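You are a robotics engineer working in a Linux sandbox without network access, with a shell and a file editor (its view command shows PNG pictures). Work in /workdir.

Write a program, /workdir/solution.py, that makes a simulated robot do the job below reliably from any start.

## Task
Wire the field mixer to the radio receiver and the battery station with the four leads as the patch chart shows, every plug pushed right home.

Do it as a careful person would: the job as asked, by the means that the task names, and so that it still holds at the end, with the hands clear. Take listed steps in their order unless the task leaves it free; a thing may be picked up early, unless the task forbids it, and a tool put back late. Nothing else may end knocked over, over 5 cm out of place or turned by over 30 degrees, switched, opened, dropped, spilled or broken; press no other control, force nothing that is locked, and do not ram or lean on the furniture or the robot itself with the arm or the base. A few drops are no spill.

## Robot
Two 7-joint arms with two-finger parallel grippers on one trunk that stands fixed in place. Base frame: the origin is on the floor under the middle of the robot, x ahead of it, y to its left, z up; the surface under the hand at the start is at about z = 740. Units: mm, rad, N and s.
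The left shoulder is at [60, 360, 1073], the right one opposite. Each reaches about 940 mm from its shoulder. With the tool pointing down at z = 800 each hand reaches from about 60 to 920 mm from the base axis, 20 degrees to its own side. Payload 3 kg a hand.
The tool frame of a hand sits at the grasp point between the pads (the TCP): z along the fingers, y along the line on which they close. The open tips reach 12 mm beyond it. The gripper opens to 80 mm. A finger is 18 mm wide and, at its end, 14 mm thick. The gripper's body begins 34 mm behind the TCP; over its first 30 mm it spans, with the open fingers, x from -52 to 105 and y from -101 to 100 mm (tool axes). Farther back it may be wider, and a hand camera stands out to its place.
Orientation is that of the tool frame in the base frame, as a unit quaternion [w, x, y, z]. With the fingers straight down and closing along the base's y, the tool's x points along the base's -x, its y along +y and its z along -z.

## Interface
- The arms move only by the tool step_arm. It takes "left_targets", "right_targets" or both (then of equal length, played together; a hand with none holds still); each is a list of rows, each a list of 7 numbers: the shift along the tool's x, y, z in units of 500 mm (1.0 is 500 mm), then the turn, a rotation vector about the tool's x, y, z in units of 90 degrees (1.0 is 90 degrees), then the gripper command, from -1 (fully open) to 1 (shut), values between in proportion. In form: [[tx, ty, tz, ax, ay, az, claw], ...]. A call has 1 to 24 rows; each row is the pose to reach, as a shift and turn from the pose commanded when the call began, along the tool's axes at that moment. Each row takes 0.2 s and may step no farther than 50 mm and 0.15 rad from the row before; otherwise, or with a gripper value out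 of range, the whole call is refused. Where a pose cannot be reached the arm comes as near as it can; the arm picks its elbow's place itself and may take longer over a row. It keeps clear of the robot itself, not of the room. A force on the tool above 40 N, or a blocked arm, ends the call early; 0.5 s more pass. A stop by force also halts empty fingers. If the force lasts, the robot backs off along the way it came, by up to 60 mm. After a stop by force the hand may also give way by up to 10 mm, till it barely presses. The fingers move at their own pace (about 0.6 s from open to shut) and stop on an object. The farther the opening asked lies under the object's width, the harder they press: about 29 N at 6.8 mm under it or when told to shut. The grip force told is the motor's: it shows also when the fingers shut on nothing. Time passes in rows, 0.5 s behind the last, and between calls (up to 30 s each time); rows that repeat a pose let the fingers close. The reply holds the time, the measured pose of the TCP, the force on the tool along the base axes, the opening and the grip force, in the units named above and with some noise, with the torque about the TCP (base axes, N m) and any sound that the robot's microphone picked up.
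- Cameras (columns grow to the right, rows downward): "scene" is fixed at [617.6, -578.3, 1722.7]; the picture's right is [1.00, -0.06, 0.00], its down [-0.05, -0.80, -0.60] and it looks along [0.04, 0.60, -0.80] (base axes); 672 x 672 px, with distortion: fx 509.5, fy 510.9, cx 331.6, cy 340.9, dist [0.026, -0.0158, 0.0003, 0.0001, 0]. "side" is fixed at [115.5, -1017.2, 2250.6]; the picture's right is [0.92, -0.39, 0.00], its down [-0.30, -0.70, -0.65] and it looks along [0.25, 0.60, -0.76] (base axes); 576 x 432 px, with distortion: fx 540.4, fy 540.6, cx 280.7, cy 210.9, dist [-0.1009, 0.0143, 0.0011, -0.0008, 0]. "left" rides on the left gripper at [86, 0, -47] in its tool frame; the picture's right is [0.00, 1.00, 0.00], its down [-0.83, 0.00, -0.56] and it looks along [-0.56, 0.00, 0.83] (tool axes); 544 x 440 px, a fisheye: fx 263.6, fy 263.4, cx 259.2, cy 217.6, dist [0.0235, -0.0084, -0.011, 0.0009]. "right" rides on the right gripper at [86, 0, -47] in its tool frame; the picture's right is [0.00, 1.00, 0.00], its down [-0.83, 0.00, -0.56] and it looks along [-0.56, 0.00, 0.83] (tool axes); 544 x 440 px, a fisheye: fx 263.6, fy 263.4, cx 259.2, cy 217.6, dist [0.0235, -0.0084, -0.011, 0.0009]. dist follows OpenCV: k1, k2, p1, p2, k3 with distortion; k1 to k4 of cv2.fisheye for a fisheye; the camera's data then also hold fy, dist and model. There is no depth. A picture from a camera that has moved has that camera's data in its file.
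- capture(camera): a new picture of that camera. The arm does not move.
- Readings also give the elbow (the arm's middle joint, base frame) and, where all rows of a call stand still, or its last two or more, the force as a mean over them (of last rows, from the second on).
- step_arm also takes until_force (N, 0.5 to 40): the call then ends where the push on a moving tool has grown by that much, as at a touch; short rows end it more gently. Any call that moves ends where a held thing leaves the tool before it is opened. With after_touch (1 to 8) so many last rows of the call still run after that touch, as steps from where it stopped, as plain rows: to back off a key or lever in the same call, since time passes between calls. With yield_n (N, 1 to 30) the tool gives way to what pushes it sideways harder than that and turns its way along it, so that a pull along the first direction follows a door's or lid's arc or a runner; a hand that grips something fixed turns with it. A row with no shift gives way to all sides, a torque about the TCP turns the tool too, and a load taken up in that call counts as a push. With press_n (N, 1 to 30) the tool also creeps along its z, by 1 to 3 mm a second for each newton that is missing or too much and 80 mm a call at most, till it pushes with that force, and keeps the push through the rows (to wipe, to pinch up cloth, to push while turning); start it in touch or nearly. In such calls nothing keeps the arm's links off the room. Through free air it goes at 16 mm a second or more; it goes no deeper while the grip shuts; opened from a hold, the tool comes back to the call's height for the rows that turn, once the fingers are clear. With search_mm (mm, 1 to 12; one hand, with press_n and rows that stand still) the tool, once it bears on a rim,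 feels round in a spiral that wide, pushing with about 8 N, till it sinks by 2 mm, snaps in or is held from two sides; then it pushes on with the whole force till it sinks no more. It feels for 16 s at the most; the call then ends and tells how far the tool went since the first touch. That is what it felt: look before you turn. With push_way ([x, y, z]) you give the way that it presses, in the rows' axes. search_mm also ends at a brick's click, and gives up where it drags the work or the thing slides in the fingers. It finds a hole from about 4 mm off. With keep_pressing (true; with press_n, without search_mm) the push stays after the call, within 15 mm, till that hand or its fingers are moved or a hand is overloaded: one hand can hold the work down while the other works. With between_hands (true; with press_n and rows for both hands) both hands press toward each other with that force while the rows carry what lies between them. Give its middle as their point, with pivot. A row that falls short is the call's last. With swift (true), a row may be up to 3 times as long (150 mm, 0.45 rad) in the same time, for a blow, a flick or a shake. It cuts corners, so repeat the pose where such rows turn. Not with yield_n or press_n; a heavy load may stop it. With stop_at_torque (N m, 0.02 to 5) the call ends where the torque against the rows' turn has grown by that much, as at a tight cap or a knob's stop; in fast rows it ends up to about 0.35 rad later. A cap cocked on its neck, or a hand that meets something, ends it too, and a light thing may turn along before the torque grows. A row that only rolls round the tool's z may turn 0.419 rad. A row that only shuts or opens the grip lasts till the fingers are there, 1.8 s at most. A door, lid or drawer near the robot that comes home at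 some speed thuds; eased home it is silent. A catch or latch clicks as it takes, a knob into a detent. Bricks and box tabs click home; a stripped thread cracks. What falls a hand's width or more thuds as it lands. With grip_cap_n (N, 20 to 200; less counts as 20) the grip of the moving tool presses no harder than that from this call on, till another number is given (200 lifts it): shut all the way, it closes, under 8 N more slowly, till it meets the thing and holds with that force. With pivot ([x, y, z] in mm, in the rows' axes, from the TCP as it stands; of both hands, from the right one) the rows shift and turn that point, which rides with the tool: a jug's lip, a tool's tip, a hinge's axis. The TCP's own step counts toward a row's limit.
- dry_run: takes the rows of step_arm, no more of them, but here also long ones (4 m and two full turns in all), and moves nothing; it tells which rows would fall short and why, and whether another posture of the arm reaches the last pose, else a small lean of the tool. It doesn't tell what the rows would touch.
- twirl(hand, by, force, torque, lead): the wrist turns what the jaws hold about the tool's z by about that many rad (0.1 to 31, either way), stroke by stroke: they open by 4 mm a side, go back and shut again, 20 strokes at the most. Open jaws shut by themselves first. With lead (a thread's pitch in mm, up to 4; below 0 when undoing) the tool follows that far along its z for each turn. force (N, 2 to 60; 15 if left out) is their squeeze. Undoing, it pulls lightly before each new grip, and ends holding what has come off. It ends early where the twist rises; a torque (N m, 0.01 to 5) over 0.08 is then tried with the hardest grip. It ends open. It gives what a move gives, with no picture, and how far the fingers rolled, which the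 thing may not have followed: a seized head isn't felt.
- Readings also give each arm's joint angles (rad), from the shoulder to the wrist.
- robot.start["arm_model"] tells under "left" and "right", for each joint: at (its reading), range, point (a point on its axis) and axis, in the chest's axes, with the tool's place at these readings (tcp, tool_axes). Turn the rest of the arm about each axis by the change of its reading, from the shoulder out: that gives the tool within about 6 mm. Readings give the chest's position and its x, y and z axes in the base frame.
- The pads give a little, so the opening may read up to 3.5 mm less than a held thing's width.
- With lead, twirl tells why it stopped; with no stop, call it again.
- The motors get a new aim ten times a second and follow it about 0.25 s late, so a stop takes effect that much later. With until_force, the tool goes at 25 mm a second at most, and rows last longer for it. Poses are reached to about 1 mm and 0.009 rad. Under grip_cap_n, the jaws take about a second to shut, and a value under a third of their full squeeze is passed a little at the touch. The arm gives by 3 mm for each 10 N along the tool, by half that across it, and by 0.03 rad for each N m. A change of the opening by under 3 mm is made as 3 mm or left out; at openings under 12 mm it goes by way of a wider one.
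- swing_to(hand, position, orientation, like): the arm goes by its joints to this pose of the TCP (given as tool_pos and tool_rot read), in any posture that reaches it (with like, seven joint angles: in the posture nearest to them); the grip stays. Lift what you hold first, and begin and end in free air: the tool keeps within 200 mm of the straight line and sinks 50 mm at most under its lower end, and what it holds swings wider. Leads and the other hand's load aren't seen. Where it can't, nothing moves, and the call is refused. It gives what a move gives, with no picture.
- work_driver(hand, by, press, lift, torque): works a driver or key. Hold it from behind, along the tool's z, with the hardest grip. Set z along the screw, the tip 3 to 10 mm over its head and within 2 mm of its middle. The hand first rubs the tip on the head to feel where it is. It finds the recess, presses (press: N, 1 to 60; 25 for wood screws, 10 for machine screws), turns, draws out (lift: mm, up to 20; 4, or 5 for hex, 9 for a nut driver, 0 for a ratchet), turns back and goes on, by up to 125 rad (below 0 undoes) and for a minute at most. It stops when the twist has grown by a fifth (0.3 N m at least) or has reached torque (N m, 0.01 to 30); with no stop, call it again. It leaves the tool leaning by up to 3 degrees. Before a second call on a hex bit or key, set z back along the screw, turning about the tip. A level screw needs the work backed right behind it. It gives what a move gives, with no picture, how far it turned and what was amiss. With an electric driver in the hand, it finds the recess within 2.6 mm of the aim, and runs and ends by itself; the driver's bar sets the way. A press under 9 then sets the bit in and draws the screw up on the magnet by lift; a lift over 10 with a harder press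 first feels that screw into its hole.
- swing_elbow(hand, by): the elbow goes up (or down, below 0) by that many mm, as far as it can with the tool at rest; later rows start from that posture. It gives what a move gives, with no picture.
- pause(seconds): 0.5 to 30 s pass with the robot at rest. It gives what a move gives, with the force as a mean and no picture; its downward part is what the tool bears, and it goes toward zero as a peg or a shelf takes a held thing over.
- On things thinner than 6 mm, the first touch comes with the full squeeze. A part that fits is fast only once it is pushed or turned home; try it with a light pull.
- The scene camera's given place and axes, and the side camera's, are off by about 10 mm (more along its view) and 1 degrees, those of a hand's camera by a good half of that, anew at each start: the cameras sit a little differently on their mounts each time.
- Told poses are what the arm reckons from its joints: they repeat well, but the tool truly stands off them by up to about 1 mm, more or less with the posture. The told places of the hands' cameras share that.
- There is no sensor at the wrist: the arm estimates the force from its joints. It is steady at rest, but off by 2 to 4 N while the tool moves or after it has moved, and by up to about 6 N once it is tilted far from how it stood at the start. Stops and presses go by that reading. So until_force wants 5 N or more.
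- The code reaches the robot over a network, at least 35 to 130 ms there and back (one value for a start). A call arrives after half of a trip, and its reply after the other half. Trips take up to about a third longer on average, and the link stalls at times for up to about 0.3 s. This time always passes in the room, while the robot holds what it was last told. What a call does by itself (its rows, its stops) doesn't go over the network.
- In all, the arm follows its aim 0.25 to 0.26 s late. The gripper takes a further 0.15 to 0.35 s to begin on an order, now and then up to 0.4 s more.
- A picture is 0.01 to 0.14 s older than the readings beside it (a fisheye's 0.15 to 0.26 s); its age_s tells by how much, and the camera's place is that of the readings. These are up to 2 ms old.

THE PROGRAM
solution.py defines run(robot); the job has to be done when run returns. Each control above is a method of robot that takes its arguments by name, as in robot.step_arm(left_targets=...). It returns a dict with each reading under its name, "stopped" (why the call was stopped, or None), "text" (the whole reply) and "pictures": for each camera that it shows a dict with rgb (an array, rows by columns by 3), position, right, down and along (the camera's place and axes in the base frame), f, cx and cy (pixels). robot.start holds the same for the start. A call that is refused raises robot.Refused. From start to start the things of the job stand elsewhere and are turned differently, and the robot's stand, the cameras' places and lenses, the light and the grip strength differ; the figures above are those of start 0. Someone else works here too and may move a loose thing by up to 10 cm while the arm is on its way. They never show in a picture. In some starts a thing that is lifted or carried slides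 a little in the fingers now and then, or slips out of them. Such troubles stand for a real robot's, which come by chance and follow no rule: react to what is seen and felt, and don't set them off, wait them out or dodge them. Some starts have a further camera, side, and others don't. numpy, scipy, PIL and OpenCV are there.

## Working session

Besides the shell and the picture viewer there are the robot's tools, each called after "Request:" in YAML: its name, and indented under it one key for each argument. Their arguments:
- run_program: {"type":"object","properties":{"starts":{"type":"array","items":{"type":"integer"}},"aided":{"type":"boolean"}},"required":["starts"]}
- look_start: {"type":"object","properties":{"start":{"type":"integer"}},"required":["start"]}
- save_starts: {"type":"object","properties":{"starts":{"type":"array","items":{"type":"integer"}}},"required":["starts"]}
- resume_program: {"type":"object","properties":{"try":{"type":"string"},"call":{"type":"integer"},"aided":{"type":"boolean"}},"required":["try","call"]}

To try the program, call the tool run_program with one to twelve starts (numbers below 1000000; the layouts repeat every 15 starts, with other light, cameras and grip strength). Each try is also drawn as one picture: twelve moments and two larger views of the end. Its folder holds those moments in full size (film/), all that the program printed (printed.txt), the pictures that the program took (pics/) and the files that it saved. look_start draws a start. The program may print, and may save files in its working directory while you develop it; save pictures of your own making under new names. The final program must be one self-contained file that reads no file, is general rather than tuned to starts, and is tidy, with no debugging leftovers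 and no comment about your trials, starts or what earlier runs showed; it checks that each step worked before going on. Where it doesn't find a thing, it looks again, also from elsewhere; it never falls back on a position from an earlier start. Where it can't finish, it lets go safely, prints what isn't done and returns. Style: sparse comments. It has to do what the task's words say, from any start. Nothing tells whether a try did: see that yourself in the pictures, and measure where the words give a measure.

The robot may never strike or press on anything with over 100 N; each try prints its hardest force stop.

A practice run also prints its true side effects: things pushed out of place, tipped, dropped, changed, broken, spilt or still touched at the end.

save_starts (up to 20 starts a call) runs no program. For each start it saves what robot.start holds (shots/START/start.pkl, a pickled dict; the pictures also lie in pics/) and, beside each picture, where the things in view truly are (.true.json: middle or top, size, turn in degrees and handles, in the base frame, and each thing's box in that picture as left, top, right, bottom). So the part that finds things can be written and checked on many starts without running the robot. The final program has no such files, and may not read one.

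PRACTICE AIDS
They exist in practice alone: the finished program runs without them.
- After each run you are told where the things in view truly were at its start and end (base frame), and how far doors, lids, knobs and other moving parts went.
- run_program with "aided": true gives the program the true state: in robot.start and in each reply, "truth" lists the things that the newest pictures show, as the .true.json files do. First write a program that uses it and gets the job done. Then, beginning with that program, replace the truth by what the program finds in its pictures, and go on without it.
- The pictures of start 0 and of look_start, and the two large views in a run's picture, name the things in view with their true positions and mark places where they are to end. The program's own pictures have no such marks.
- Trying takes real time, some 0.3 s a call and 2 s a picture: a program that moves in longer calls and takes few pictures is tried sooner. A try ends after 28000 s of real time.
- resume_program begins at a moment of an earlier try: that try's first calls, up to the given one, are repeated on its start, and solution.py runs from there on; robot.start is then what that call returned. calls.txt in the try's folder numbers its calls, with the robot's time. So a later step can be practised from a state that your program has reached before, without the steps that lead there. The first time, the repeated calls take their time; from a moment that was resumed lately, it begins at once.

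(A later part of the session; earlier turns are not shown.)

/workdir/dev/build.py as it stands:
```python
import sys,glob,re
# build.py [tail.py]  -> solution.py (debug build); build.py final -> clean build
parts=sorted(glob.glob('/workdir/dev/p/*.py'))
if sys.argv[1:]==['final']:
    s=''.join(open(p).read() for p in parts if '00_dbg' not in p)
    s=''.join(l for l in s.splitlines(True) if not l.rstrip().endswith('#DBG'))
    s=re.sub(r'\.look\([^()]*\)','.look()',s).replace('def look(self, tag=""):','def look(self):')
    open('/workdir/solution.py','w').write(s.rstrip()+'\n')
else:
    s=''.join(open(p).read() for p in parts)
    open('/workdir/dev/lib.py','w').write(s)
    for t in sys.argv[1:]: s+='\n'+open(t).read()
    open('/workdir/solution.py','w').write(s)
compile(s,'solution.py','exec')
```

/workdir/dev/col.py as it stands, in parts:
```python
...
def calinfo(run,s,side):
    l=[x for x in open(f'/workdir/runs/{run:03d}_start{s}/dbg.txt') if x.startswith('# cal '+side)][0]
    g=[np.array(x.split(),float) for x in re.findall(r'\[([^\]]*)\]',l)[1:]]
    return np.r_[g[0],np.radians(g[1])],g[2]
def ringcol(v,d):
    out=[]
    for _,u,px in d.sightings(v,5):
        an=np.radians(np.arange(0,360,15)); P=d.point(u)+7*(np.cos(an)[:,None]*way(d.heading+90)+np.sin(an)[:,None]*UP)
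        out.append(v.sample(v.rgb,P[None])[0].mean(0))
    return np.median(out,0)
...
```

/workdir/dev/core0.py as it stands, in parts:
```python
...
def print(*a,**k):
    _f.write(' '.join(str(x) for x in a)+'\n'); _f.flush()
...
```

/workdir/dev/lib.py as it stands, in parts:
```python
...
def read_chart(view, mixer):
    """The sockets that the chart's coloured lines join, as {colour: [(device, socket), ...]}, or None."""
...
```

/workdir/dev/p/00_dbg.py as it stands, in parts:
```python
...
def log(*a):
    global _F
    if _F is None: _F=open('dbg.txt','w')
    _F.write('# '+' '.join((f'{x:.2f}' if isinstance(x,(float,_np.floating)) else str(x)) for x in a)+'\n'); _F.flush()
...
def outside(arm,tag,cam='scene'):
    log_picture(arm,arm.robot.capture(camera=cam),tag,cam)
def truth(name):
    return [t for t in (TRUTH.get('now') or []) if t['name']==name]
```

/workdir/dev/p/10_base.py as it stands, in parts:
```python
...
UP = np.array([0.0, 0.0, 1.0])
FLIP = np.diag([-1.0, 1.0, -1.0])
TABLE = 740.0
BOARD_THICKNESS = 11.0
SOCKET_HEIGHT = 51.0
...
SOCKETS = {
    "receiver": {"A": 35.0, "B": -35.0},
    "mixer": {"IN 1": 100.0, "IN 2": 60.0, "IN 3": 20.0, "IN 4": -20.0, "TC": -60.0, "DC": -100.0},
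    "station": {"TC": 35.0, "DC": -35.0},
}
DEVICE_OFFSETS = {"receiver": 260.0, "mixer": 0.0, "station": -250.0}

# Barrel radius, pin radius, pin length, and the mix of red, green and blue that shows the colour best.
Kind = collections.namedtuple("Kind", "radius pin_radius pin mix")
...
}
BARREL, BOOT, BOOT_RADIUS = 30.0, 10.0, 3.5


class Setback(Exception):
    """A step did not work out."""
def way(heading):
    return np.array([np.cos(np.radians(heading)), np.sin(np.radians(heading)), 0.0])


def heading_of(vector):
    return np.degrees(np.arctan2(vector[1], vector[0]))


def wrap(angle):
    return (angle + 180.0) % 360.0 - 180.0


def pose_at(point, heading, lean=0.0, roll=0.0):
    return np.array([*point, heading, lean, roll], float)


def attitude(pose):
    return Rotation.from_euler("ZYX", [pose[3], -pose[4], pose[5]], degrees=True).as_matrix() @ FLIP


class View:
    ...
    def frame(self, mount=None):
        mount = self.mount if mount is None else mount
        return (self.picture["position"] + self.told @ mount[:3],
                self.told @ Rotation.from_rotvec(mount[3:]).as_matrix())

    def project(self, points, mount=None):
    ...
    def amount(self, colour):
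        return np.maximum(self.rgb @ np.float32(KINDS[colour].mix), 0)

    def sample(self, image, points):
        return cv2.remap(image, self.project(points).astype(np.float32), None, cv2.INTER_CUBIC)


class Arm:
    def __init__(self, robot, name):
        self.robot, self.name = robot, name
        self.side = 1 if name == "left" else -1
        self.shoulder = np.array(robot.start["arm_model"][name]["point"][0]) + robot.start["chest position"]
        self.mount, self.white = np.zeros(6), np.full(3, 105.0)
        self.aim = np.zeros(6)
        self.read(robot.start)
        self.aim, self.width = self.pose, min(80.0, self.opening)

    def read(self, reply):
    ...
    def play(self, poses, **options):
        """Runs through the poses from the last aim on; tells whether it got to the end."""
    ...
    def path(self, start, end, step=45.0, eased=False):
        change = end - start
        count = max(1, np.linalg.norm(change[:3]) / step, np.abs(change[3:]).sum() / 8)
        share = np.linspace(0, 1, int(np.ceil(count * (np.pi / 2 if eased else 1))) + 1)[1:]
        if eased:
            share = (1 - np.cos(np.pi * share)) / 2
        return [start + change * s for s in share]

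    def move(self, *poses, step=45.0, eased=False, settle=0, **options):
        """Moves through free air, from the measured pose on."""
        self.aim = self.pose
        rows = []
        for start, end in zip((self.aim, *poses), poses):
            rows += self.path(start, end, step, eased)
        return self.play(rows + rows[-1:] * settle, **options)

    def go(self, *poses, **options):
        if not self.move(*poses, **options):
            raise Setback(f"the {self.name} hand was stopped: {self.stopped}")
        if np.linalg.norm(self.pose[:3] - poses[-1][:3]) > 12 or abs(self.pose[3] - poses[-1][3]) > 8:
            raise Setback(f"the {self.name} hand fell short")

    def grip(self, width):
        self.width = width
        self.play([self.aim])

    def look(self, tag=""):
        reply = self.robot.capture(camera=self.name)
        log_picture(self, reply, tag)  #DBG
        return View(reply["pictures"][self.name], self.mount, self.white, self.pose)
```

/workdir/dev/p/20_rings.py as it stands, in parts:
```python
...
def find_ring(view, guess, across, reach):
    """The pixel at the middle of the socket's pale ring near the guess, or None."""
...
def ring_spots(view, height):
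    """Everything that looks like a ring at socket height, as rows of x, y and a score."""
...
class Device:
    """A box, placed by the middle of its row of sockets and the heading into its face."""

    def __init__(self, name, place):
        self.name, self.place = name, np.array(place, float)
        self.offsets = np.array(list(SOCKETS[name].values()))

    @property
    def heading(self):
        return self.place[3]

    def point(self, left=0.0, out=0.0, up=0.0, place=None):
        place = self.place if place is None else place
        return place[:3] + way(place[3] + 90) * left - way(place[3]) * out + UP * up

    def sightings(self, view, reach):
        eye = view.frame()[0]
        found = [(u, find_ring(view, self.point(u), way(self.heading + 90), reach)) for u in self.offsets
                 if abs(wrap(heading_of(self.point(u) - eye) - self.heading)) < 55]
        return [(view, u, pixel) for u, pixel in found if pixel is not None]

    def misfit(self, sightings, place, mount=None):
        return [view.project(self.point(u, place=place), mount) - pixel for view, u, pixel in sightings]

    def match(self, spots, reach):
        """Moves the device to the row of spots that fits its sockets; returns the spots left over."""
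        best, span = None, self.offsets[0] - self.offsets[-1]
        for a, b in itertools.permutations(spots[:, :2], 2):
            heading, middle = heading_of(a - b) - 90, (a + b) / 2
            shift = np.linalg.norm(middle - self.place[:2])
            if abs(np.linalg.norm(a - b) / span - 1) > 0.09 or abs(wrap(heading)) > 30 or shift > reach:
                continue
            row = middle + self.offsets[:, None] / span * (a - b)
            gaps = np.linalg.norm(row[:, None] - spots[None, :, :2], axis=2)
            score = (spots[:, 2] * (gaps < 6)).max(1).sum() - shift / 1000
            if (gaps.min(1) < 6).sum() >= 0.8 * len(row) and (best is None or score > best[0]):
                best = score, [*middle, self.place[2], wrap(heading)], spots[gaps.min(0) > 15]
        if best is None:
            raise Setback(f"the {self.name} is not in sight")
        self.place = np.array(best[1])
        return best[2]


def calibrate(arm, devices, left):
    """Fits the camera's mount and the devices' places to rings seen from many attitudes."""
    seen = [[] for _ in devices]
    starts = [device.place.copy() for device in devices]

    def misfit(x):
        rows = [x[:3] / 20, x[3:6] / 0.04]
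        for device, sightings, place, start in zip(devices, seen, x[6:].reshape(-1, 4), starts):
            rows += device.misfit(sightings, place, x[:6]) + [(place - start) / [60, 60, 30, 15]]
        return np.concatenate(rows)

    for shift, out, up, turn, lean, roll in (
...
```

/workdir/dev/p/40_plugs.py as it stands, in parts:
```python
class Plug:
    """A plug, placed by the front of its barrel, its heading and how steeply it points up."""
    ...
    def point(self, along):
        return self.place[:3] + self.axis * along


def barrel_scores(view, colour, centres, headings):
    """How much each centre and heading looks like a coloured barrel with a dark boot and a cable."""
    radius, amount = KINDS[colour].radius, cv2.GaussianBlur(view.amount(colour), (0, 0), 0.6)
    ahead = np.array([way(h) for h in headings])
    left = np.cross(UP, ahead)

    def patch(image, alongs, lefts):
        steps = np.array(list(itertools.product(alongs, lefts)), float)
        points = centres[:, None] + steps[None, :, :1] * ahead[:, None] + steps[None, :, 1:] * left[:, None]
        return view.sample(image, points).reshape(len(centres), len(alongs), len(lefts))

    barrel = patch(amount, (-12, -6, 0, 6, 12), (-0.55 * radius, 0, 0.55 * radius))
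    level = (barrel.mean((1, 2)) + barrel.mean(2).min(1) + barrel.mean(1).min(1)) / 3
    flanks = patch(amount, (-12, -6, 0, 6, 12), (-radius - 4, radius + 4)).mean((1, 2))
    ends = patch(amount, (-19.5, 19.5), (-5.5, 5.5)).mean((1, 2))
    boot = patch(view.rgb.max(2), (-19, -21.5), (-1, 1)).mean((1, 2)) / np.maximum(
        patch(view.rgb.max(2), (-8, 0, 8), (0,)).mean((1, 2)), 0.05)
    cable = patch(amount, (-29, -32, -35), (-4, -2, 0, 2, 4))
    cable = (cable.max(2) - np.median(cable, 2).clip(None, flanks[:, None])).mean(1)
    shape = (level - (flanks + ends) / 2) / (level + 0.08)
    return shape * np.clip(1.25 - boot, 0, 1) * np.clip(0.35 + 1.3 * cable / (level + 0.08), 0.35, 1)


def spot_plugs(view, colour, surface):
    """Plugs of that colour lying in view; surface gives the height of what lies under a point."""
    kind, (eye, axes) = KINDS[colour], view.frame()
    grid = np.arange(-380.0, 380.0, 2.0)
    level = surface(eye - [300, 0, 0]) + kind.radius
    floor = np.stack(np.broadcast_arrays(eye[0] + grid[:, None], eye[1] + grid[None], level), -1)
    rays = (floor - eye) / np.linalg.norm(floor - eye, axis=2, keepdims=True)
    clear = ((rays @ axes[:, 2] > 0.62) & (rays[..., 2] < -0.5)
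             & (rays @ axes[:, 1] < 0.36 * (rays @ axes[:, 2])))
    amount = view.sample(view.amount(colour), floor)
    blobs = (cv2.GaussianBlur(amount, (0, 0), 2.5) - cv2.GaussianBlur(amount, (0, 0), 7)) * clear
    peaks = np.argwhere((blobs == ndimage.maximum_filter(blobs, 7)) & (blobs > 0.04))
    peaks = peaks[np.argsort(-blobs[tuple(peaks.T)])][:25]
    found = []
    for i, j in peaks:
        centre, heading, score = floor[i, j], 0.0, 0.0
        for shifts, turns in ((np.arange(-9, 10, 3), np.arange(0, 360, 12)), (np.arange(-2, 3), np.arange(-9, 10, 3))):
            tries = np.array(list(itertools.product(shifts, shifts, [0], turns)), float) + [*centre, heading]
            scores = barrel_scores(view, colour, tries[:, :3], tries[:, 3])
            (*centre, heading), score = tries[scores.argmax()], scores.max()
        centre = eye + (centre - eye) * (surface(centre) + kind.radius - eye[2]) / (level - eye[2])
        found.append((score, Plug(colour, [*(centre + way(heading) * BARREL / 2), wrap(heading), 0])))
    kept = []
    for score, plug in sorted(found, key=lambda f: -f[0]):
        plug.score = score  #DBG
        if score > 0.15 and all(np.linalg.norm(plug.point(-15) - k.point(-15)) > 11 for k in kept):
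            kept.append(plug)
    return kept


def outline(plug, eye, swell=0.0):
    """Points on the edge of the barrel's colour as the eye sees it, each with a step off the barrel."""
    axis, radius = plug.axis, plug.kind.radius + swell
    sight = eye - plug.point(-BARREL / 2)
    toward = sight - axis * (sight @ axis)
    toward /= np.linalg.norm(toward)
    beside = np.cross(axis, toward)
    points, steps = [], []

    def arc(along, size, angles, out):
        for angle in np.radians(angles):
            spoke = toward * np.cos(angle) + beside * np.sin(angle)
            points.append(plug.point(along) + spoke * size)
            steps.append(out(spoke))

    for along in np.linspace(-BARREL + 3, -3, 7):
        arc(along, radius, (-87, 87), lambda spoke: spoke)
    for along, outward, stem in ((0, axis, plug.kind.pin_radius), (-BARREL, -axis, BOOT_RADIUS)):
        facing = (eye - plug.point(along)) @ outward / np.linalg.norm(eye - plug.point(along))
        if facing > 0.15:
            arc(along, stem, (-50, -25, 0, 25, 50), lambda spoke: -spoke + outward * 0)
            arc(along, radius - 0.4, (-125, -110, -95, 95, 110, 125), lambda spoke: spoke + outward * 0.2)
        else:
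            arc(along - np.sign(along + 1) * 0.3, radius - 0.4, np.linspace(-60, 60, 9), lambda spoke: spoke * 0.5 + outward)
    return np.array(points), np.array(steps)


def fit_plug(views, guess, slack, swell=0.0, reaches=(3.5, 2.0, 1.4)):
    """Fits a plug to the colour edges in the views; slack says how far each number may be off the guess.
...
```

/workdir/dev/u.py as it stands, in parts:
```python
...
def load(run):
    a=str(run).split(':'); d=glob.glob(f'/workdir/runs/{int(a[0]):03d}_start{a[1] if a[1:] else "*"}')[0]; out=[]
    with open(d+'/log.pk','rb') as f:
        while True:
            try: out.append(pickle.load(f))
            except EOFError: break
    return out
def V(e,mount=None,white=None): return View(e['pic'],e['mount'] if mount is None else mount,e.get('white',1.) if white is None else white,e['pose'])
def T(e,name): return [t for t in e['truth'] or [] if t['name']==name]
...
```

```bash
cd /workdir; python - <<'E'
s=open('/workdir/dev/p/10_base.py').read()
a=s.index('# Barrel radius'); b=s.index('BARREL, BOOT')
s=s[:a]+'''# Barrel radius, pin radius, pin length, and mixes of red, green and blue that are all high on that colour alone.
Kind = collections.namedtuple("Kind", "radius pin_radius pin mixes")
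KINDS = {
    "red": Kind(7.0, 3.2, 30.0, ((1.7, -4.25, 2.55), (1.9, -1.9, 0.0))),
    "blue": Kind(7.0, 3.2, 30.0, ((0.0, -2.2, 2.2), (-1.8, 0.0, 1.8))),
    "yellow": Kind(6.0, 1.75, 14.0, ((-0.8, 1.7, -0.9), (0.0, 1.0, -1.0))),
    "white": Kind(6.0, 2.75, 10.0, ((0.0, 0.0, 0.6), (0.6, 0.0, 0.0))),
}
'''+s[b:]
s=s.replace("return np.maximum(self.rgb @ np.float32(KINDS[colour].mix), 0)","return np.maximum((self.rgb @ np.float32(KINDS[colour].mixes).T).min(2), 0)")
open('/workdir/dev/p/10_base.py','w').write(s)
s=open('/workdir/dev/p/40_plugs.py').read()
a=s.index('def barrel_scores'); b=s.index('def outline')
s=s[:a]+'''def spot_plugs(view, colour, surface):
    """Plugs of that colour lying in view; surface gives the height of what lies under a point."""
    kind, (eye, axes) = KINDS[colour], view.frame()
    grid = np.arange(-380.0, 380.0, 2.0)
    level = surface(None) + kind.radius
    floor = np.stack(np.broadcast_arrays(eye[0] + grid[:, None], eye[1] + grid[None], level), -1)
    rays = (floor - eye) / np.linalg.norm(floor - eye, axis=2, keepdims=True)
    ahead = rays @ axes[:, 2]
    clear = (ahead > 0.62) & (rays[..., 2] < -0.5) & (rays @ axes[:, 1] < 0.36 * ahead)
    amount, light = (cv2.GaussianBlur(image, (0, 0), 0.6) for image in (view.amount(colour), view.rgb.max(2)))
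    above = view.sample(amount, floor)
    blobs = (cv2.GaussianBlur(above, (0, 0), 2.5) - cv2.GaussianBlur(above, (0, 0), 7)) * clear
    peaks = np.argwhere((blobs == ndimage.maximum_filter(blobs, 7)) & (blobs > 0.04))

    along, across = np.meshgrid(np.arange(-44.0, 33.0), np.arange(-20.0, 21.0), indexing="ij")
    s, t = along[8:-8, 7:-7], np.abs(across[8:-8, 7:-7])
    barrel, boot = (np.abs(s) < BARREL / 2 + 0.5) & (t < kind.radius + 0.5), (np.abs(s + 20.5) < 3) & (t < 2)
    template = cv2.GaussianBlur(np.float32(barrel + 0.7 * ((s < -25) & (t < 2.5))), (0, 0), 1.2)
    found = []
    for i, j in peaks[np.argsort(-blobs[tuple(peaks.T)])][:20]:
        best = 0.0, floor[i, j], 0.0
        for turns in (np.arange(0, 360, 12), np.arange(-8, 9, 2)):
            _, centre, base = best
            for heading in base + turns:
                points = centre + along[..., None] * way(heading) + across[..., None] * way(heading + 90)
                patch = view.sample(amount, points)
                _, match, _, (b, a) = cv2.minMaxLoc(cv2.matchTemplate(patch, template, cv2.TM_CCOEFF_NORMED))
                window = np.s_[a:a + s.shape[0], b:b + s.shape[1]]
                bright = view.sample(light, points[window])
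                dark = np.clip(1.35 - bright[boot].mean() / (np.median(bright[barrel]) + 0.02), 0.5, 1.1)
                pure = np.clip(np.median(patch[window][barrel]) / (0.3 * np.median(bright[barrel]) + 0.02), 0, 1)
                if match * dark ** 0.5 * pure > best[0]:
                    best = match * dark ** 0.5 * pure, points[a + 36, b + 13], heading
        score, centre, heading = best
        centre = eye + (centre - eye) * (surface(centre) + kind.radius - eye[2]) / (level - eye[2])
        found.append((score, Plug(colour, [*(centre + way(heading) * BARREL / 2), wrap(heading), 0])))
    kept = []
    for score, plug in sorted(found, key=lambda f: -f[0]):
        plug.score = score  #DBG
        if score > 0.55 and all(np.linalg.norm(plug.point(-15) - k.point(-15)) > 11 for k in kept):
            kept.append(plug)
    return kept


'''+s[b:]
open('/workdir/dev/p/40_plugs.py','w').write(s)
E
python dev/build.py; cat > /tmp/a.py <<'E'
import sys; sys.path.insert(0,'dev')
from col import *
import time
for s in (16,18,20,24,27,29):
    L=load(f'10:{s}')
    for side,kc,ks,cols in (('left',3,(1,14,15),('red','blue')),('right',16,(0,25,26),('yellow','white'))):
        m,pl=calinfo(10,s,side)
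        w=ringcol(V(L[kc],m),Device('mixer',pl[:4] if side=='left' else pl[4:8]))
        for c in cols:
            out=[]
            for k in ks:
                if k>=len(L): continue
                e=L[k]; v=V(e,m,w); fp=[0]
                t0=time.time(); ps=spot_plugs(v,c,lambda p:740); t0=time.time()-t0
                for p in ps:
                    ts=T(e,c+' plug')
                    def err(p): return min([p.point((p.kind.pin-40)/2)-t['centre'] for t in ts]+[np.ones(3)*99],key=np.linalg.norm)
                    d=np.linalg.norm(err(p))
                    if d<9:
                        q,g=fit_plug([v],p,np.array([5,5,.01,10,.01]))
                        out.append(f"{p.score:.2f}:{d:.1f}>{err(q)@way(q.heading):.1f},{err(q)@way(q.heading+90):.1f}({g:.1f})")
                    else: fp.append(p.score)
                out.append(f'fp{max(fp):.2f} |')
            print(s,c,*out,f'{t0:.1f}s')
E
python /tmp/a.py
```

```text
16 red 1.01:1.6>0.8,0.2(1.0) 0.99:1.5>0.6,-0.0(1.0) fp0.00 | 1.01:3.0>0.5,-0.2(1.0) 1.01:3.0>0.5,-0.2(1.0) fp0.00 | 1.01:1.3>0.5,-0.3(0.8) 0.97:2.5>0.3,-0.4(1.0) fp0.00 | 0.6s
16 blue 1.02:1.0>0.5,-0.5(1.0) 1.01:2.1>0.4,0.7(1.0) fp0.00 | 1.01:3.0>0.3,-0.4(1.0) 0.98:3.0>-0.0,0.9(0.9) fp0.00 | 1.02:1.9>0.3,-0.5(1.0) 1.00:2.0>0.2,0.8(0.9) fp0.00 | 0.4s
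16 yellow 1.00:1.0>-0.7,-0.0(0.9) 0.98:1.0>-1.3,-0.7(0.9) fp0.00 | 1.01:1.1>-1.2,0.4(0.9) 1.00:2.2>-0.8,0.8(0.9) fp0.00 | 0.96:3.4>-1.2,1.1(0.9) fp0.00 | 0.2s
16 white 1.00:0.3>0.3,0.5(1.0) 1.00:0.6>0.3,0.5(1.0) fp0.77 | 0.96:3.4>0.1,0.1(1.0) 0.96:2.2>0.1,0.4(1.0) fp0.00 | 1.00:2.5>0.2,1.5(1.0) 0.99:1.8>0.2,1.1(0.9) fp0.00 | 0.5s
18 red 1.00:1.6>0.4,1.8(1.0) 1.00:2.4>0.5,1.8(1.0) fp0.55 | 1.02:2.4>0.3,1.5(1.0) 1.01:2.5>0.1,1.9(0.9) fp0.00 | fp0.00 | 0.5s
18 blue 0.99:1.6>-1.4,1.9(1.0) 0.99:2.5>-1.3,2.5(0.9) fp0.00 | 0.97:4.2>-0.3,0.8(0.6) 0.95:3.6>-1.2,1.4(0.6) fp0.00 | 1.01:2.0>-0.8,1.9(0.6) 1.00:1.8>-0.9,2.1(0.7) fp0.00 | 0.5s
18 yellow 1.02:4.2>0.6,-2.3(0.8) 1.02:3.3>0.7,-1.8(0.9) fp0.00 | 0.9s
18 white 1.02:1.5>-1.0,-0.8(1.0) 1.01:1.5>-1.3,-1.2(1.0) fp0.79 | 1.2s
20 red 1.03:0.6>0.5,-0.9(1.0) 1.01:1.5>1.1,-0.6(1.0) fp0.00 | 1.02:2.6>0.6,-1.1(0.9) 1.00:3.1>-0.0,-1.4(1.0) fp0.00 | fp0.00 | 0.2s
20 blue 1.00:0.6>0.5,-0.4(1.0) 1.00:1.5>1.2,-0.6(1.0) fp0.00 | 0.91:6.4>1.1,-1.1(1.0) fp0.00 | 1.01:1.3>-0.8,-0.8(0.9) 1.00:1.7>-0.3,-0.8(0.9) fp0.00 | 0.3s
20 yellow 1.02:1.6>0.3,-0.2(0.9) 1.00:2.1>0.7,-0.7(0.9) fp0.00 | 0.5s
20 white 1.03:2.5>1.2,-0.4(0.9) 1.02:2.4>1.2,-0.4(0.9) fp0.80 | 0.7s
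24 red 1.00:2.8>0.8,-0.5(0.9) 0.98:2.6>1.0,-1.3(0.9) fp0.00 | 1.01:2.5>0.8,-1.1(0.9) 1.01:2.1>0.7,-0.1(1.0) fp0.00 | fp0.00 | 0.4s
24 blue 1.00:3.2>0.9,0.1(0.8) 0.98:3.1>0.9,0.2(0.6) fp0.00 | 0.94:8.0>2.0,-1.5(0.6) fp0.00 | 1.01:3.1>1.1,-0.4(0.9) 1.00:3.2>1.2,-0.1(0.9) fp0.00 | 0.4s
24 yellow 1.01:0.6>-0.8,-0.4(0.9) 1.00:0.2>-0.8,-0.0(0.9) fp0.00 | 0.6s
24 white 1.02:1.2>-0.1,0.3(0.9) 1.02:1.5>0.5,-0.2(1.0) fp0.78 | 1.0s
27 red 0.96:3.8>0.1,2.8(0.9) 0.95:3.0>0.6,2.1(1.0) fp0.00 | 1.01:3.6>1.3,1.2(0.9) 1.00:2.7>0.7,2.2(0.9) fp0.00 | fp0.00 | 0.5s
27 blue 1.02:0.9>0.5,1.3(1.0) 1.00:1.3>-0.3,1.9(0.9) fp0.00 | 0.93:3.5>0.5,1.9(0.9) fp0.00 | 1.00:3.8>0.9,1.6(0.9) 0.99:3.1>0.2,2.2(0.7) fp0.00 | 0.4s
27 yellow 1.03:1.7>-0.1,0.8(0.9) 1.02:1.5>0.2,0.1(1.0) fp0.00 | 1.03:1.6>0.8,1.3(0.9) 1.00:3.6>0.8,1.8(0.9) fp0.00 | 1.01:2.9>0.1,1.8(0.9) 1.01:2.3>0.1,1.0(0.9) fp0.00 | 0.2s
27 white 1.03:2.9>1.3,-0.3(1.0) 1.02:2.0>1.1,0.5(1.0) fp0.80 | 1.00:5.9>2.5,1.3(0.9) 0.97:5.6>2.1,1.7(0.9) fp0.58 | 1.01:3.8>1.9,0.9(0.9) 0.98:3.4>1.5,1.9(0.9) fp0.00 | 0.7s
29 red 0.99:0.5>-1.1,-0.7(1.0) 0.97:0.9>-0.5,-1.2(1.0) fp0.00 | 1.02:0.5>-1.2,-0.9(0.9) 1.00:1.0>-2.1,-0.6(0.9) fp0.56 | fp0.00 | 0.3s
29 blue 1.00:1.8>-0.6,-0.5(1.0) 0.99:0.4>-0.1,0.0(1.0) fp0.00 | fp0.00 | 1.00:1.4>-1.7,-0.8(0.7) 1.00:0.5>-1.2,-0.4(0.8) fp0.00 | 0.3sTraceback (most recent call last):
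  File "/tmp/a.py", line 20, in <module>
    q,g=fit_plug([v],p,np.array([5,5,.01,10,.01]))
        ~~~~~~~~^^^^^^^^^^^^^^^^^^^^^^^^^^^^^^^^^^
  File "/workdir/dev/lib.py", line 486, in fit_plug
    x = least_squares(lambda x: np.concatenate([np.sign(m := misfit(x)) * np.sqrt(np.log1p((m / (0.3 * reach)) ** 2)) * 0.3 * reach / 0.5, x]), x, x_scale=1 / np.array(slack).clip(1, None), max_nfev=12).x
        ~~~~~~~~~~~~~^^^^^^^^^^^^^^^^^^^^^^^^^^^^^^^^^^^^^^^^^^^^^^^^^^^^^^^^^^^^^^^^^^^^^^^^^^^^^^^^^^^^^^^^^^^^^^^^^^^^^^^^^^^^^^^^^^^^^^^^^^^^^^^^^^^^^^^^^^^^^^^^^^^^^^^^^^^^^^^^^^^^^^^^^^^^^^^^^^^^^
    return func(*args, **kwargs)
    result = trf(vector_fun.fun, vector_fun.jac, x0, f0, J0, lb, ub, ftol, xtol,
                 gtol, max_nfev, x_scale, loss_function, tr_solver,
                 tr_options.copy(), verbose, callback=callback_wrapped)
    return trf_no_bounds(
        fun, jac, x0, f0, J0, ftol, xtol, gtol, max_nfev, x_scale,
        loss_function, tr_solver, tr_options, verbose, callback=callback)
    f_new = fun(x_new)
    self._update_fun()
    ~~~~~~~~~~~~~~~~^^
    self.f = self.fun_wrapped(xp_copy(self.x))
             ~~~~~~~~~~~~~~~~^^^^^^^^^^^^^^^^^
    return np.atleast_1d(self.fun(x))
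                         ~~~~~~~~^^^
    return self.f(x, *self.args, **self.kwargs)
           ~~~~~~^^^^^^^^^^^^^^^^^^^^^^^^^^^^^^
  File "/workdir/dev/lib.py", line 486, in <lambda>
    x = least_squares(lambda x: np.concatenate([np.sign(m := misfit(x)) * np.sqrt(np.log1p((m / (0.3 * reach)) ** 2)) * 0.3 * reach / 0.5, x]), x, x_scale=1 / np.array(slack).clip(1, None), max_nfev=12).x
                                                             ~~~~~~^^^
  File "/workdir/dev/lib.py", line 482, in misfit
    return np.concatenate([((view.project(outline(placed(x), eye, swell)[0]) - edge) * normals).sum(1) * weight
                             ~~~~~~~~~~~~~~~~~~~~~~~~~~~~~~~~~~~~~~~~~~~~~~~~^~~~~~
ValueError: operands could not be broadcast together with shapes (32,2) (34,2) 
```

```bash
cd /workdir; python - <<'E'
s=open('/workdir/dev/p/40_plugs.py').read()
a=s.index('def outline')
s=s[:a].replace("score > 0.55","score > 0.8")+'''def outline(plug, eye):
    """Points on the edge of the barrel's colour as the eye sees it, and steps off it, in the plug's axes."""
    radius, sight = plug.kind.radius, (eye - plug.place[:3]) @ plug.axes
    facing = np.degrees(np.arctan2(sight[2], sight[1]))
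    points, steps = [], []

    def arc(along, size, angles, spread, forward):
        for angle in angles:
            spoke = np.roll(way(facing + angle), 1)
            points.append(spoke * size + [along, 0, 0])
            steps.append(spoke * spread + [forward, 0, 0])

    for along in np.linspace(3 - BARREL, -3, 7):
        arc(along, radius, (-85, 85), 1, 0)
    for along, outward, stem in ((0, 1, plug.kind.pin_radius), (-BARREL, -1, BOOT_RADIUS)):
        if (sight[0] - along) * outward > 0.15 * np.linalg.norm(sight):
            arc(along, stem, (-50, -25, 0, 25, 50), -1, 0)
            arc(along, radius - 0.3, (-125, -110, -95, 95, 110, 125), 1, 0.2 * outward)
        else:
            arc(along - 0.3 * outward, radius - 0.3, np.linspace(-60, 60, 9), 0.5, outward)
    return np.array(points), np.array(steps)


def fit_plug(view, guess, slack, reaches=(3.5, 2.0, 1.4)):
    """Fits a plug to the colour's edges; returns it and the share of its edge that was found.

    Slack says how far the guess may be off: along, across and up, then in heading and pitch.
    """
    eye, amount = view.frame()[0], cv2.GaussianBlur(view.amount(guess.colour), (0, 0), 0.5)

    def placed(x):
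        change = x * slack
        plug = Plug(guess.colour, guess.place + [*guess.axes @ change[:3], *change[3:]])
        plug.place[:3] += (plug.axes - guess.axes)[:, 0] * BARREL / 2
        return plug

    def pixels(x, points):
        plug = placed(x)
        return view.project(plug.place[:3] + points @ plug.axes.T)

    x = np.zeros(5)
    for reach in reaches:
        points, steps = outline(placed(x), eye)
        edge = pixels(x, points)
        normals = pixels(x, points + 0.2 * steps) - edge
        normals /= np.linalg.norm(normals, axis=1, keepdims=True)
        span = np.linspace(-1, 1, 41) * max(2.5, reach * view.picture["f"] / np.linalg.norm(guess.point(-15) - eye))
        lines = (edge[:, None] + normals[:, None] * span[:, None]).astype(np.float32)
        fall = np.maximum(-np.diff(cv2.remap(amount, lines, None, cv2.INTER_CUBIC)), 0)
        span = (span[1:] + span[:-1]) / 2
        fall *= np.abs(span - span[fall.argmax(1), None]) < 2.5
        weight = np.clip(fall.sum(1) / (0.6 * np.median(fall.sum(1)) + 0.02), 0, 1) ** 2
        fall = np.maximum(fall - 0.4 * fall.max(1, keepdims=True), 0)
        shift = fall @ span / (fall.sum(1) + 1e-9)
        slopes = np.array([((pixels(x + 0.01 * unit, points) - edge) * normals).sum(1) / 0.01 for unit in np.eye(5)]).T
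        step, left = np.zeros(5), np.zeros(len(shift))
        for _ in range(8):
            trust = weight / (1 + (left / (0.35 * reach)) ** 2) / 0.6 ** 2
            step = np.linalg.solve(slopes.T * trust @ slopes + np.eye(5), slopes.T @ (trust * shift) - x)
            left = shift - slopes @ step
        x = x + step
    plug = placed(x); plug.dbg = edge + normals * shift[:, None], pixels(x, points), weight  #DBG
    return plug, np.mean((np.abs(left) < 1.0) & (weight > 0.25))  #DBG
    return placed(x), np.mean((np.abs(left) < 1.0) & (weight > 0.25))


'''
a=s.index('    @property\n    def axis'); b=s.index('def spot_plugs')
s=s[:a]+'''    @property
    def axes(self):
        return Rotation.from_euler("ZY", [self.place[3], -self.place[4]], degrees=True).as_matrix()

    def point(self, along):
        return self.place[:3] + self.axes[:, 0] * along

    def carried(self, start, end):
        """The plug after the hand that holds it has gone from one pose to another."""
        turn = attitude(end) @ attitude(start).T
        axis = turn @ self.axes[:, 0]
        return Plug(self.colour, [*(end[:3] + turn @ (self.place[:3] - start[:3])),
                                  heading_of(axis), np.degrees(np.arcsin(axis[2]))])


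'''+s[b:]
open('/workdir/dev/p/40_plugs.py','w').write(s)
s=open('/workdir/dev/p/10_base.py').read()
s=s.replace('''BARREL, BOOT, BOOT_RADIUS = 30.0, 10.0, 3.5
''','''BARREL, BOOT_RADIUS = 30.0, 3.5

LEAN = 8.0
GRIP_BACK = 21.0
IN_HAND = np.array([0.0, 0.0, 0.0, 0.0, LEAN, 0.0])
TRAVEL_HEIGHT = 960.0
''')
s=s.replace('''        self.aim = np.zeros(6)
''','''        self.aim = np.zeros(6)
        self.held = None
''')
s=s.replace('''    def look(self, tag=""):''','''    def spare_reach(self, pose):
        """How much farther out the wrist could go at that pose."""
        axis = attitude(pose)[:, 2]
        wrist = pose[:3] - 207 * axis - self.shoulder
        outward = wrist - axis * (wrist @ axis)
        return 719 - np.linalg.norm(wrist - 88 * outward / np.linalg.norm(outward))

    def within_reach(self, pose, spare=15):
        inward = -way(heading_of(pose[:3] - self.shoulder))
        while self.spare_reach(pose) < spare:
            pose = pose + [*inward * 4, 0, 0, 0]
        return pose

    def nearest_heading(self, point, heading):
        """The heading, or the nearest to it, that the wrist can turn to at that point."""
        middle = heading_of(point - self.shoulder) - 45 * self.side
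        return middle + np.clip(wrap(heading - middle), -155, 155)

    def pose_for(self, front, heading, twist=0.0):
        """The pose that holds the plug level with the front of its barrel at that point."""
        turn = Rotation.from_euler("ZX", [heading, twist], degrees=True).as_matrix() @ self.held.axes.T
        yaw, pitch, roll = Rotation.from_matrix(turn @ attitude(IN_HAND) @ FLIP).as_euler("ZYX", degrees=True)
        return pose_at(front - turn @ self.held.place[:3], heading + wrap(yaw - heading), -pitch, roll)

    def look(self, tag=""):''')
open('/workdir/dev/p/10_base.py','w').write(s)
s=open('/workdir/dev/p/20_rings.py').read()
s=s.replace('''    def match(self, spots''','''    def local(self, point):
        """How far a point lies to the left of the middle and out from the face."""
        offset = point[:3] - self.place[:3]
        return offset @ way(self.heading + 90), -offset @ way(self.heading)

    def refit(self, sightings):
        start = self.place
        fit = least_squares(lambda place: np.concatenate(
            self.misfit(sightings, place) + [(place - start) / [40, 40, 3, 10]]), start, loss="soft_l1", f_scale=0.5)
        self.place = fit.x

    def on_face(self, view, pixel):
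        fit = least_squares(lambda x: view.project(self.point(x[0], 0, x[1])) - pixel, [0, 0])
        return self.point(fit.x[0], 0, fit.x[1])

    def match(self, spots''')
s=s.replace('''    seen = [[] for _ in devices]
''','''    arm.width = 80
    seen = [[] for _ in devices]
''')
open('/workdir/dev/p/20_rings.py','w').write(s)
E
cat > dev/p/50_job.py <<'E'
class Job:
    def __init__(self, robot):
        self.left, self.right = Arm(robot, "left"), Arm(robot, "right")
        self.devices, self.wiring, self.plugged = {}, None, {}

    @property
    def mixer(self):
        return self.devices["mixer"]

    @property
    def table(self):
        return self.mixer.place[2] - SOCKET_HEIGHT

    def surface(self, point):
        if point is None:
            return self.table
        left, out = self.mixer.local(point)
        return self.table + BOARD_THICKNESS * (abs(left) < 400 and -110 < out < 181)

    def spot(self, left, out, height):
        return self.mixer.point(left, out, height - SOCKET_HEIGHT)

    def travel(self, arm, pose, **options):
        """Goes up, across and down to the pose."""
        height = max(TRAVEL_HEIGHT, min(arm.pose[2], pose[2]))
        way_points = [arm.within_reach(pose_at([*p[:2], max(p[2], height)], *p[3:])) for p in (arm.pose, pose)]
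        arm.go(*way_points, pose, **options)

    def take_turn(self, arm):
        """Parks the other arm out of the way."""
        other = self.right if arm is self.left else self.left
        parked = pose_at([400, 620 if other is self.left else -480, 1050], 0)
        if np.linalg.norm(other.pose[:3] - parked[:3]) > 20:
            self.travel(other, parked)

    def survey(self):
        left, right = self.left, self.right
        self.take_turn(left)
        left.width = 0
        self.travel(left, pose_at([500, 250, 960], 0, 20), settle=2)
        spots = ring_spots(left.look("panel"), TABLE + SOCKET_HEIGHT)
        mixer = Device("mixer", [700, 250, TABLE + SOCKET_HEIGHT, 0])
        spots = mixer.match(spots, 500)
        self.devices = {"mixer": mixer}
        for name in ("receiver", "station"):
            self.devices[name] = Device(name, [*mixer.point(DEVICE_OFFSETS[name]), mixer.heading])
            spots = self.devices[name].match(spots, 130)
        calibrate(left, list(self.devices.values()), 100)
        left.width = 0
        left.go(pose_at(mixer.point(0, 100, 200), mixer.heading, 20), pose_at(mixer.point(0, -20, 230), mixer.heading, 36), settle=2)
        self.wiring = read_chart(left.look("chart"), mixer)
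        log(self.wiring)  #DBG
        left.go(pose_at(mixer.point(0, 100, 230), mixer.heading))
        self.take_turn(right)
        station = self.devices["station"]
        self.travel(right, pose_at(station.point(0, 150, 150), station.heading))
        calibrate(right, [station, Device("mixer", mixer.place)], 20)

    def loose_plugs(self, view, colour):
        found = []
        for plug in spot_plugs(view, colour, self.surface):
            left, out = self.mixer.local(plug.point(-15))
            if out > 50 or abs(left) > 370:
                found.append(plug)
        log("plugs", colour, [(p.place[:4].round(), round(p.score, 2)) for p in found])  #DBG
        return found

    def find(self, arm, colour, poses):
        arm.width = 0
        for pose in poses:
            self.travel(arm, pose, settle=1)
            plugs = self.loose_plugs(arm.look("find " + colour), colour)
            if plugs:
                return plugs
        raise Setback(f"no loose {colour} plug is in sight")

    def grasp_pose(self, arm, plug):
        point = plug.point(-GRIP_BACK - 1)
        return pose_at([*point[:2], self.surface(point) + 13.2], arm.nearest_heading(point, plug.heading), LEAN)

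    def pick(self, arm, plug):
        arm.width = 2 * plug.kind.radius + 14
        grasp = self.grasp_pose(arm, plug)
        above = grasp + [*(way(grasp[3]) * 25 + UP * 62), 0, -LEAN, 0]
        self.travel(arm, arm.within_reach(above, 5), settle=3)
        view = arm.look("above")
        seen = self.loose_plugs(view, plug.colour)
        if not seen:
            raise Setback(f"the {plug.colour} plug is no longer there")
        nearest = min(seen, key=lambda p: np.linalg.norm(p.point(-15) - plug.point(-15)))
        if np.linalg.norm(nearest.point(-15) - plug.point(-15)) > 20 or abs(wrap(nearest.heading - plug.heading)) > 30:
            raise Setback(f"the {plug.colour} plug has moved")
        plug, share = fit_plug(view, nearest, np.array([5, 5, 0.01, 10, 0.01]))
        grasp = self.grasp_pose(arm, plug)
        log("grasp", plug.place, share, grasp, arm.spare_reach(grasp))  #DBG
        arm.go(grasp + [0, 0, 22, 0, 0, 0], settle=1)
        arm.go(grasp + [0, 0, 6, 0, 0, 0], step=8)
        arm.move(grasp - [0, 0, 4, 0, 0, 0], step=1.5, until_force=5)
        log("touch", arm.pose[2] - grasp[2], arm.stopped)  #DBG
        arm.move(arm.pose + [0, 0, 0.6, 0, 0, 0])
        arm.grip(0)
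        held = plug.carried(arm.pose, IN_HAND)
        held.place[[1, 3, 4]] = 0
        arm.held = held
        log("held0", held.place, arm.opening)  #DBG
        self.check_hold(arm, arm.look("gripped"))  #DBG
        arm.go(arm.within_reach(arm.pose + [0, 0, 45, 0, 0, 0], 0), step=15, settle=2)
        self.check_hold(arm, arm.look("lifted"))

    def check_hold(self, arm, view):
        if arm.opening < 2 * arm.held.kind.radius - 4:
            raise Setback(f"the {arm.held.colour} plug is not in the fingers")
        plug, share = fit_plug(view, arm.held.carried(IN_HAND, arm.pose), np.array([3, 1, 2, 2, 5]))
        arm.held = plug.carried(arm.pose, IN_HAND)
        log("held", arm.held.place, share, arm.opening, [(t["centre"] - plug.point((plug.kind.pin - 40) / 2), t["tilt"]) for t in truth(plug.colour + " plug") if np.linalg.norm(t["centre"] - plug.point(0)) < 30])  #DBG

    def spread(self, arm, end):
        """Lifts the lead clear and lays its other plug on the table before the mixer."""
        left, _ = self.mixer.local(self.socket(end))
        heading, table = self.mixer.heading, self.table
        top = arm.within_reach(pose_at([*arm.pose[:2], table + 500], arm.pose[3], LEAN), 25)
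        arm.go(top, step=35, eased=True)
        outside(arm, "hang")  #DBG
        if arm is self.left:
            route = ((left - 270, 245, 500), (left - 270, 245, 465), (left - 120, 245, 300), (left, 130, 115))
        else:
            route = ((left + 170, 285, 500), (left + 170, 285, 445), (left + 150, 130, 290), (left, 130, 115))
        poses = [pose_at(self.spot(*point), heading, LEAN) for point in route]
        arm.go(poses[0], step=30, eased=True, settle=6)
        outside(arm, "over"); log(truth(arm.held.colour + " plug"), arm.pose)  #DBG
        arm.go(*poses[1:], step=20, settle=3)
        outside(arm, "laid"); log(truth(arm.held.colour + " plug"), arm.pose)  #DBG

    def socket(self, end, out=0.0, up=0.0):
        return self.devices[end[0]].point(SOCKETS[end[0]][end[1]], out, up)

    def insert(self, arm, end):
        device, kind = self.devices[end[0]], arm.held.kind
        offset = SOCKETS[end[0]][end[1]]
        sightings = []
        for out, up in ((105, 55), (64, -10)):
            arm.go(arm.pose_for(self.socket(end, out, up), device.heading), step=25, settle=3)
            view = arm.look("aim")
            sightings += device.sightings(view, 14)
            device.refit(sightings)
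            log("dev", device.place, [u for v, u, _ in sightings if v is view])  #DBG
            self.check_hold(arm, view)
        pixel = find_ring(view, self.socket(end), way(device.heading + 90), 4)
        hole = self.socket(end) if pixel is None else device.on_face(view, pixel)
        log("hole", hole, hole - self.socket(end), pixel)  #DBG
        inward = way(device.heading)

        def at(depth, twist=0.0):
            return arm.pose_for(hole + inward * (depth - kind.pin), device.heading, twist)

        def depth():
            return (arm.held.carried(IN_HAND, arm.pose).place[:3] - hole) @ inward + kind.pin

        arm.go(at(-6), step=20, settle=2)
        arm.go(at(-3), settle=2)
        log("pre", (arm.pose - at(-3))[:3], arm.force)  #DBG
        arm.move(at(min(8, kind.pin - 4)), step=1.2, until_force=5)
        log("entered", depth(), arm.stopped, arm.force)  #DBG
        if depth() < 2.5:
            arm.look("rim")
            arm.move(arm.pose, arm.pose, press_n=6, search_mm=4, push_way=(attitude(arm.pose).T @ inward).tolist())
            log("search", depth(), arm.text[-200:])  #DBG
        front = arm.held.carried(IN_HAND, arm.pose).place[:3]
        hole = front + inward * ((hole - front) @ inward)
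        start = depth()
        arm.aim = arm.pose
        for goal in np.arange(start + 2, kind.pin + 9, 2.0):
            swing = 12 if goal < kind.pin - 2 else 6
            if kind.pin < 20:
                swing = 0
            rows = [at(goal - 2 + 2 * (k + 1) / 12, swing * np.sin(np.pi * (k + 1) / 3) / 0.866 * 0.7) for k in range(12)]
            arm.play(rows + rows[-1:] * 2)
            log("push", goal, depth(), arm.force @ inward, "snap" in arm.text, arm.stopped)  #DBG
            if "snap" in arm.text or arm.stopped:
                break
        arm.play([at(goal + 2)] * 3)
        log("end", depth(), arm.force @ inward)  #DBG
        arm.look("home")
        arm.play([at(depth() - 1)] * 2)
        arm.grip(2 * kind.radius + 10)
        colour, arm.held = arm.held.colour, None
        arm.go(arm.pose + [*(UP * 30 - inward * 5), 0, 0, 0], step=15)
        arm.go(pose_at(self.socket(end, 35, 75), device.heading, 18), settle=3)
        arm.look("check")
        log(truth(colour + " plug"), self.socket(end))  #DBG
        self.plugged[end] = colour

    def wire(self, colour):
        far, near = sorted(self.wiring[colour], key=lambda end: end[0] == "mixer")
        arm = self.left if far[0] == "receiver" else self.right
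        self.take_turn(arm)
        side = pose_at([520, 720, 1000], 0, -5) if arm is self.left else pose_at([690, -310, 1000], 0, -5)
        plugs = self.find(arm, colour, [side])
        self.pick(arm, max(plugs, key=lambda p: arm.spare_reach(self.grasp_pose(arm, p))))
        self.spread(arm, far)
        self.insert(arm, far)
        arm = self.left
        self.take_turn(arm)
        left, _ = self.mixer.local(self.socket(near))
        plugs = self.find(arm, colour, [pose_at(self.spot(left, 290, 240), self.mixer.heading, -5)])
        self.pick(arm, plugs[0])
        arm.go(pose_at([*arm.pose[:2], self.table + 130], *arm.pose[3:]), pose_at(self.spot(left, 150, 130), self.mixer.heading, LEAN), step=25)
        self.insert(arm, near)


E
cat > dev/t_full.py <<'E'
def run(robot):
    job=Job(robot); job.survey()
    for c in ('white','blue','red','yellow'):
        log('=====',c)
        try: job.wire(c)
        except Setback as e:
            log('SETBACK',e)
            for a in (job.left,job.right): a.grip(30); a.move(a.pose+[0,0,60,0,0,0])
        outside(job.left,'done')
E
python dev/build.py dev/t_full.py
```

```text
(no output)
```

Request:
run_program:
  starts: [19]
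  aided: true

```text
start 19: the program ran to its end; ended at 725 s after 379 calls; force stops 1, the hardest at 40 N; side effects: none; picture: runs/011_start19/film.png
truly, at the start (base frame, mm): red lead middle [701.0, 829.0, 743.0]; red plug middle [688.0, 697.0, 747.0], turned 2.0 degrees; red plug middle [730.0, 700.0, 747.0], turned 2.0 degrees; blue lead middle [448.0, 704.0, 743.0]; blue plug middle [436.0, 571.0, 747.0], turned 2.0 degrees; blue plug middle [478.0, 574.0, 747.0], turned 2.0 degrees; yellow lead middle [772.0, -414.0, 743.0]; yellow plug middle [751.0, -291.0, 746.0], turned -179.0 degrees; yellow plug middle [793.0, -291.0, 746.0], turned -179.0 degrees; white lead middle [668.0, -407.0, 743.0]; white plug middle [642.0, -287.0, 746.0], turned -177.0 degrees; white plug middle [684.0, -285.0, 746.0], turned -177.0 degrees; battery station middle [771.0, -45.0, 797.0], turned -89.0 degrees; radio receiver middle [762.0, 460.0, 826.0], turned -89.0 degrees; work board middle [682.0, 203.0, 745.0], turned -89.0 degrees
truly, at the end (base frame, mm): red lead middle [599.0, 389.0, 771.0]; red plug middle [709.0, 497.0, 791.0], turned -168.0 degrees; red plug middle [710.0, 304.0, 791.0], turned 107.0 degrees; blue lead middle [602.0, 319.0, 768.0]; blue plug middle [712.0, 427.0, 791.0], turned 103.0 degrees; blue plug middle [723.0, 224.0, 791.0], turned -89.0 degrees; yellow lead middle [608.0, 76.0, 785.0]; yellow plug middle [718.0, -14.0, 791.0], turned 95.0 degrees; yellow plug middle [709.0, 144.0, 791.0], turned 159.0 degrees; white lead middle [622.0, 40.0, 788.0]; white plug middle [714.0, -82.0, 791.0], turned 93.0 degrees; white plug middle [708.0, 104.0, 793.0], turned 171.0 degrees; field mixer middle [777.0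, 205.0, 793.0], turned -90.0 degrees; work board middle [684.0, 203.0, 745.0], turned -89.0 degrees; battery station middle [782.0, -46.0, 797.0], turned -87.0 degrees; patch chart middle [963.0, 212.0, 873.0], turned -90.0 degrees
```

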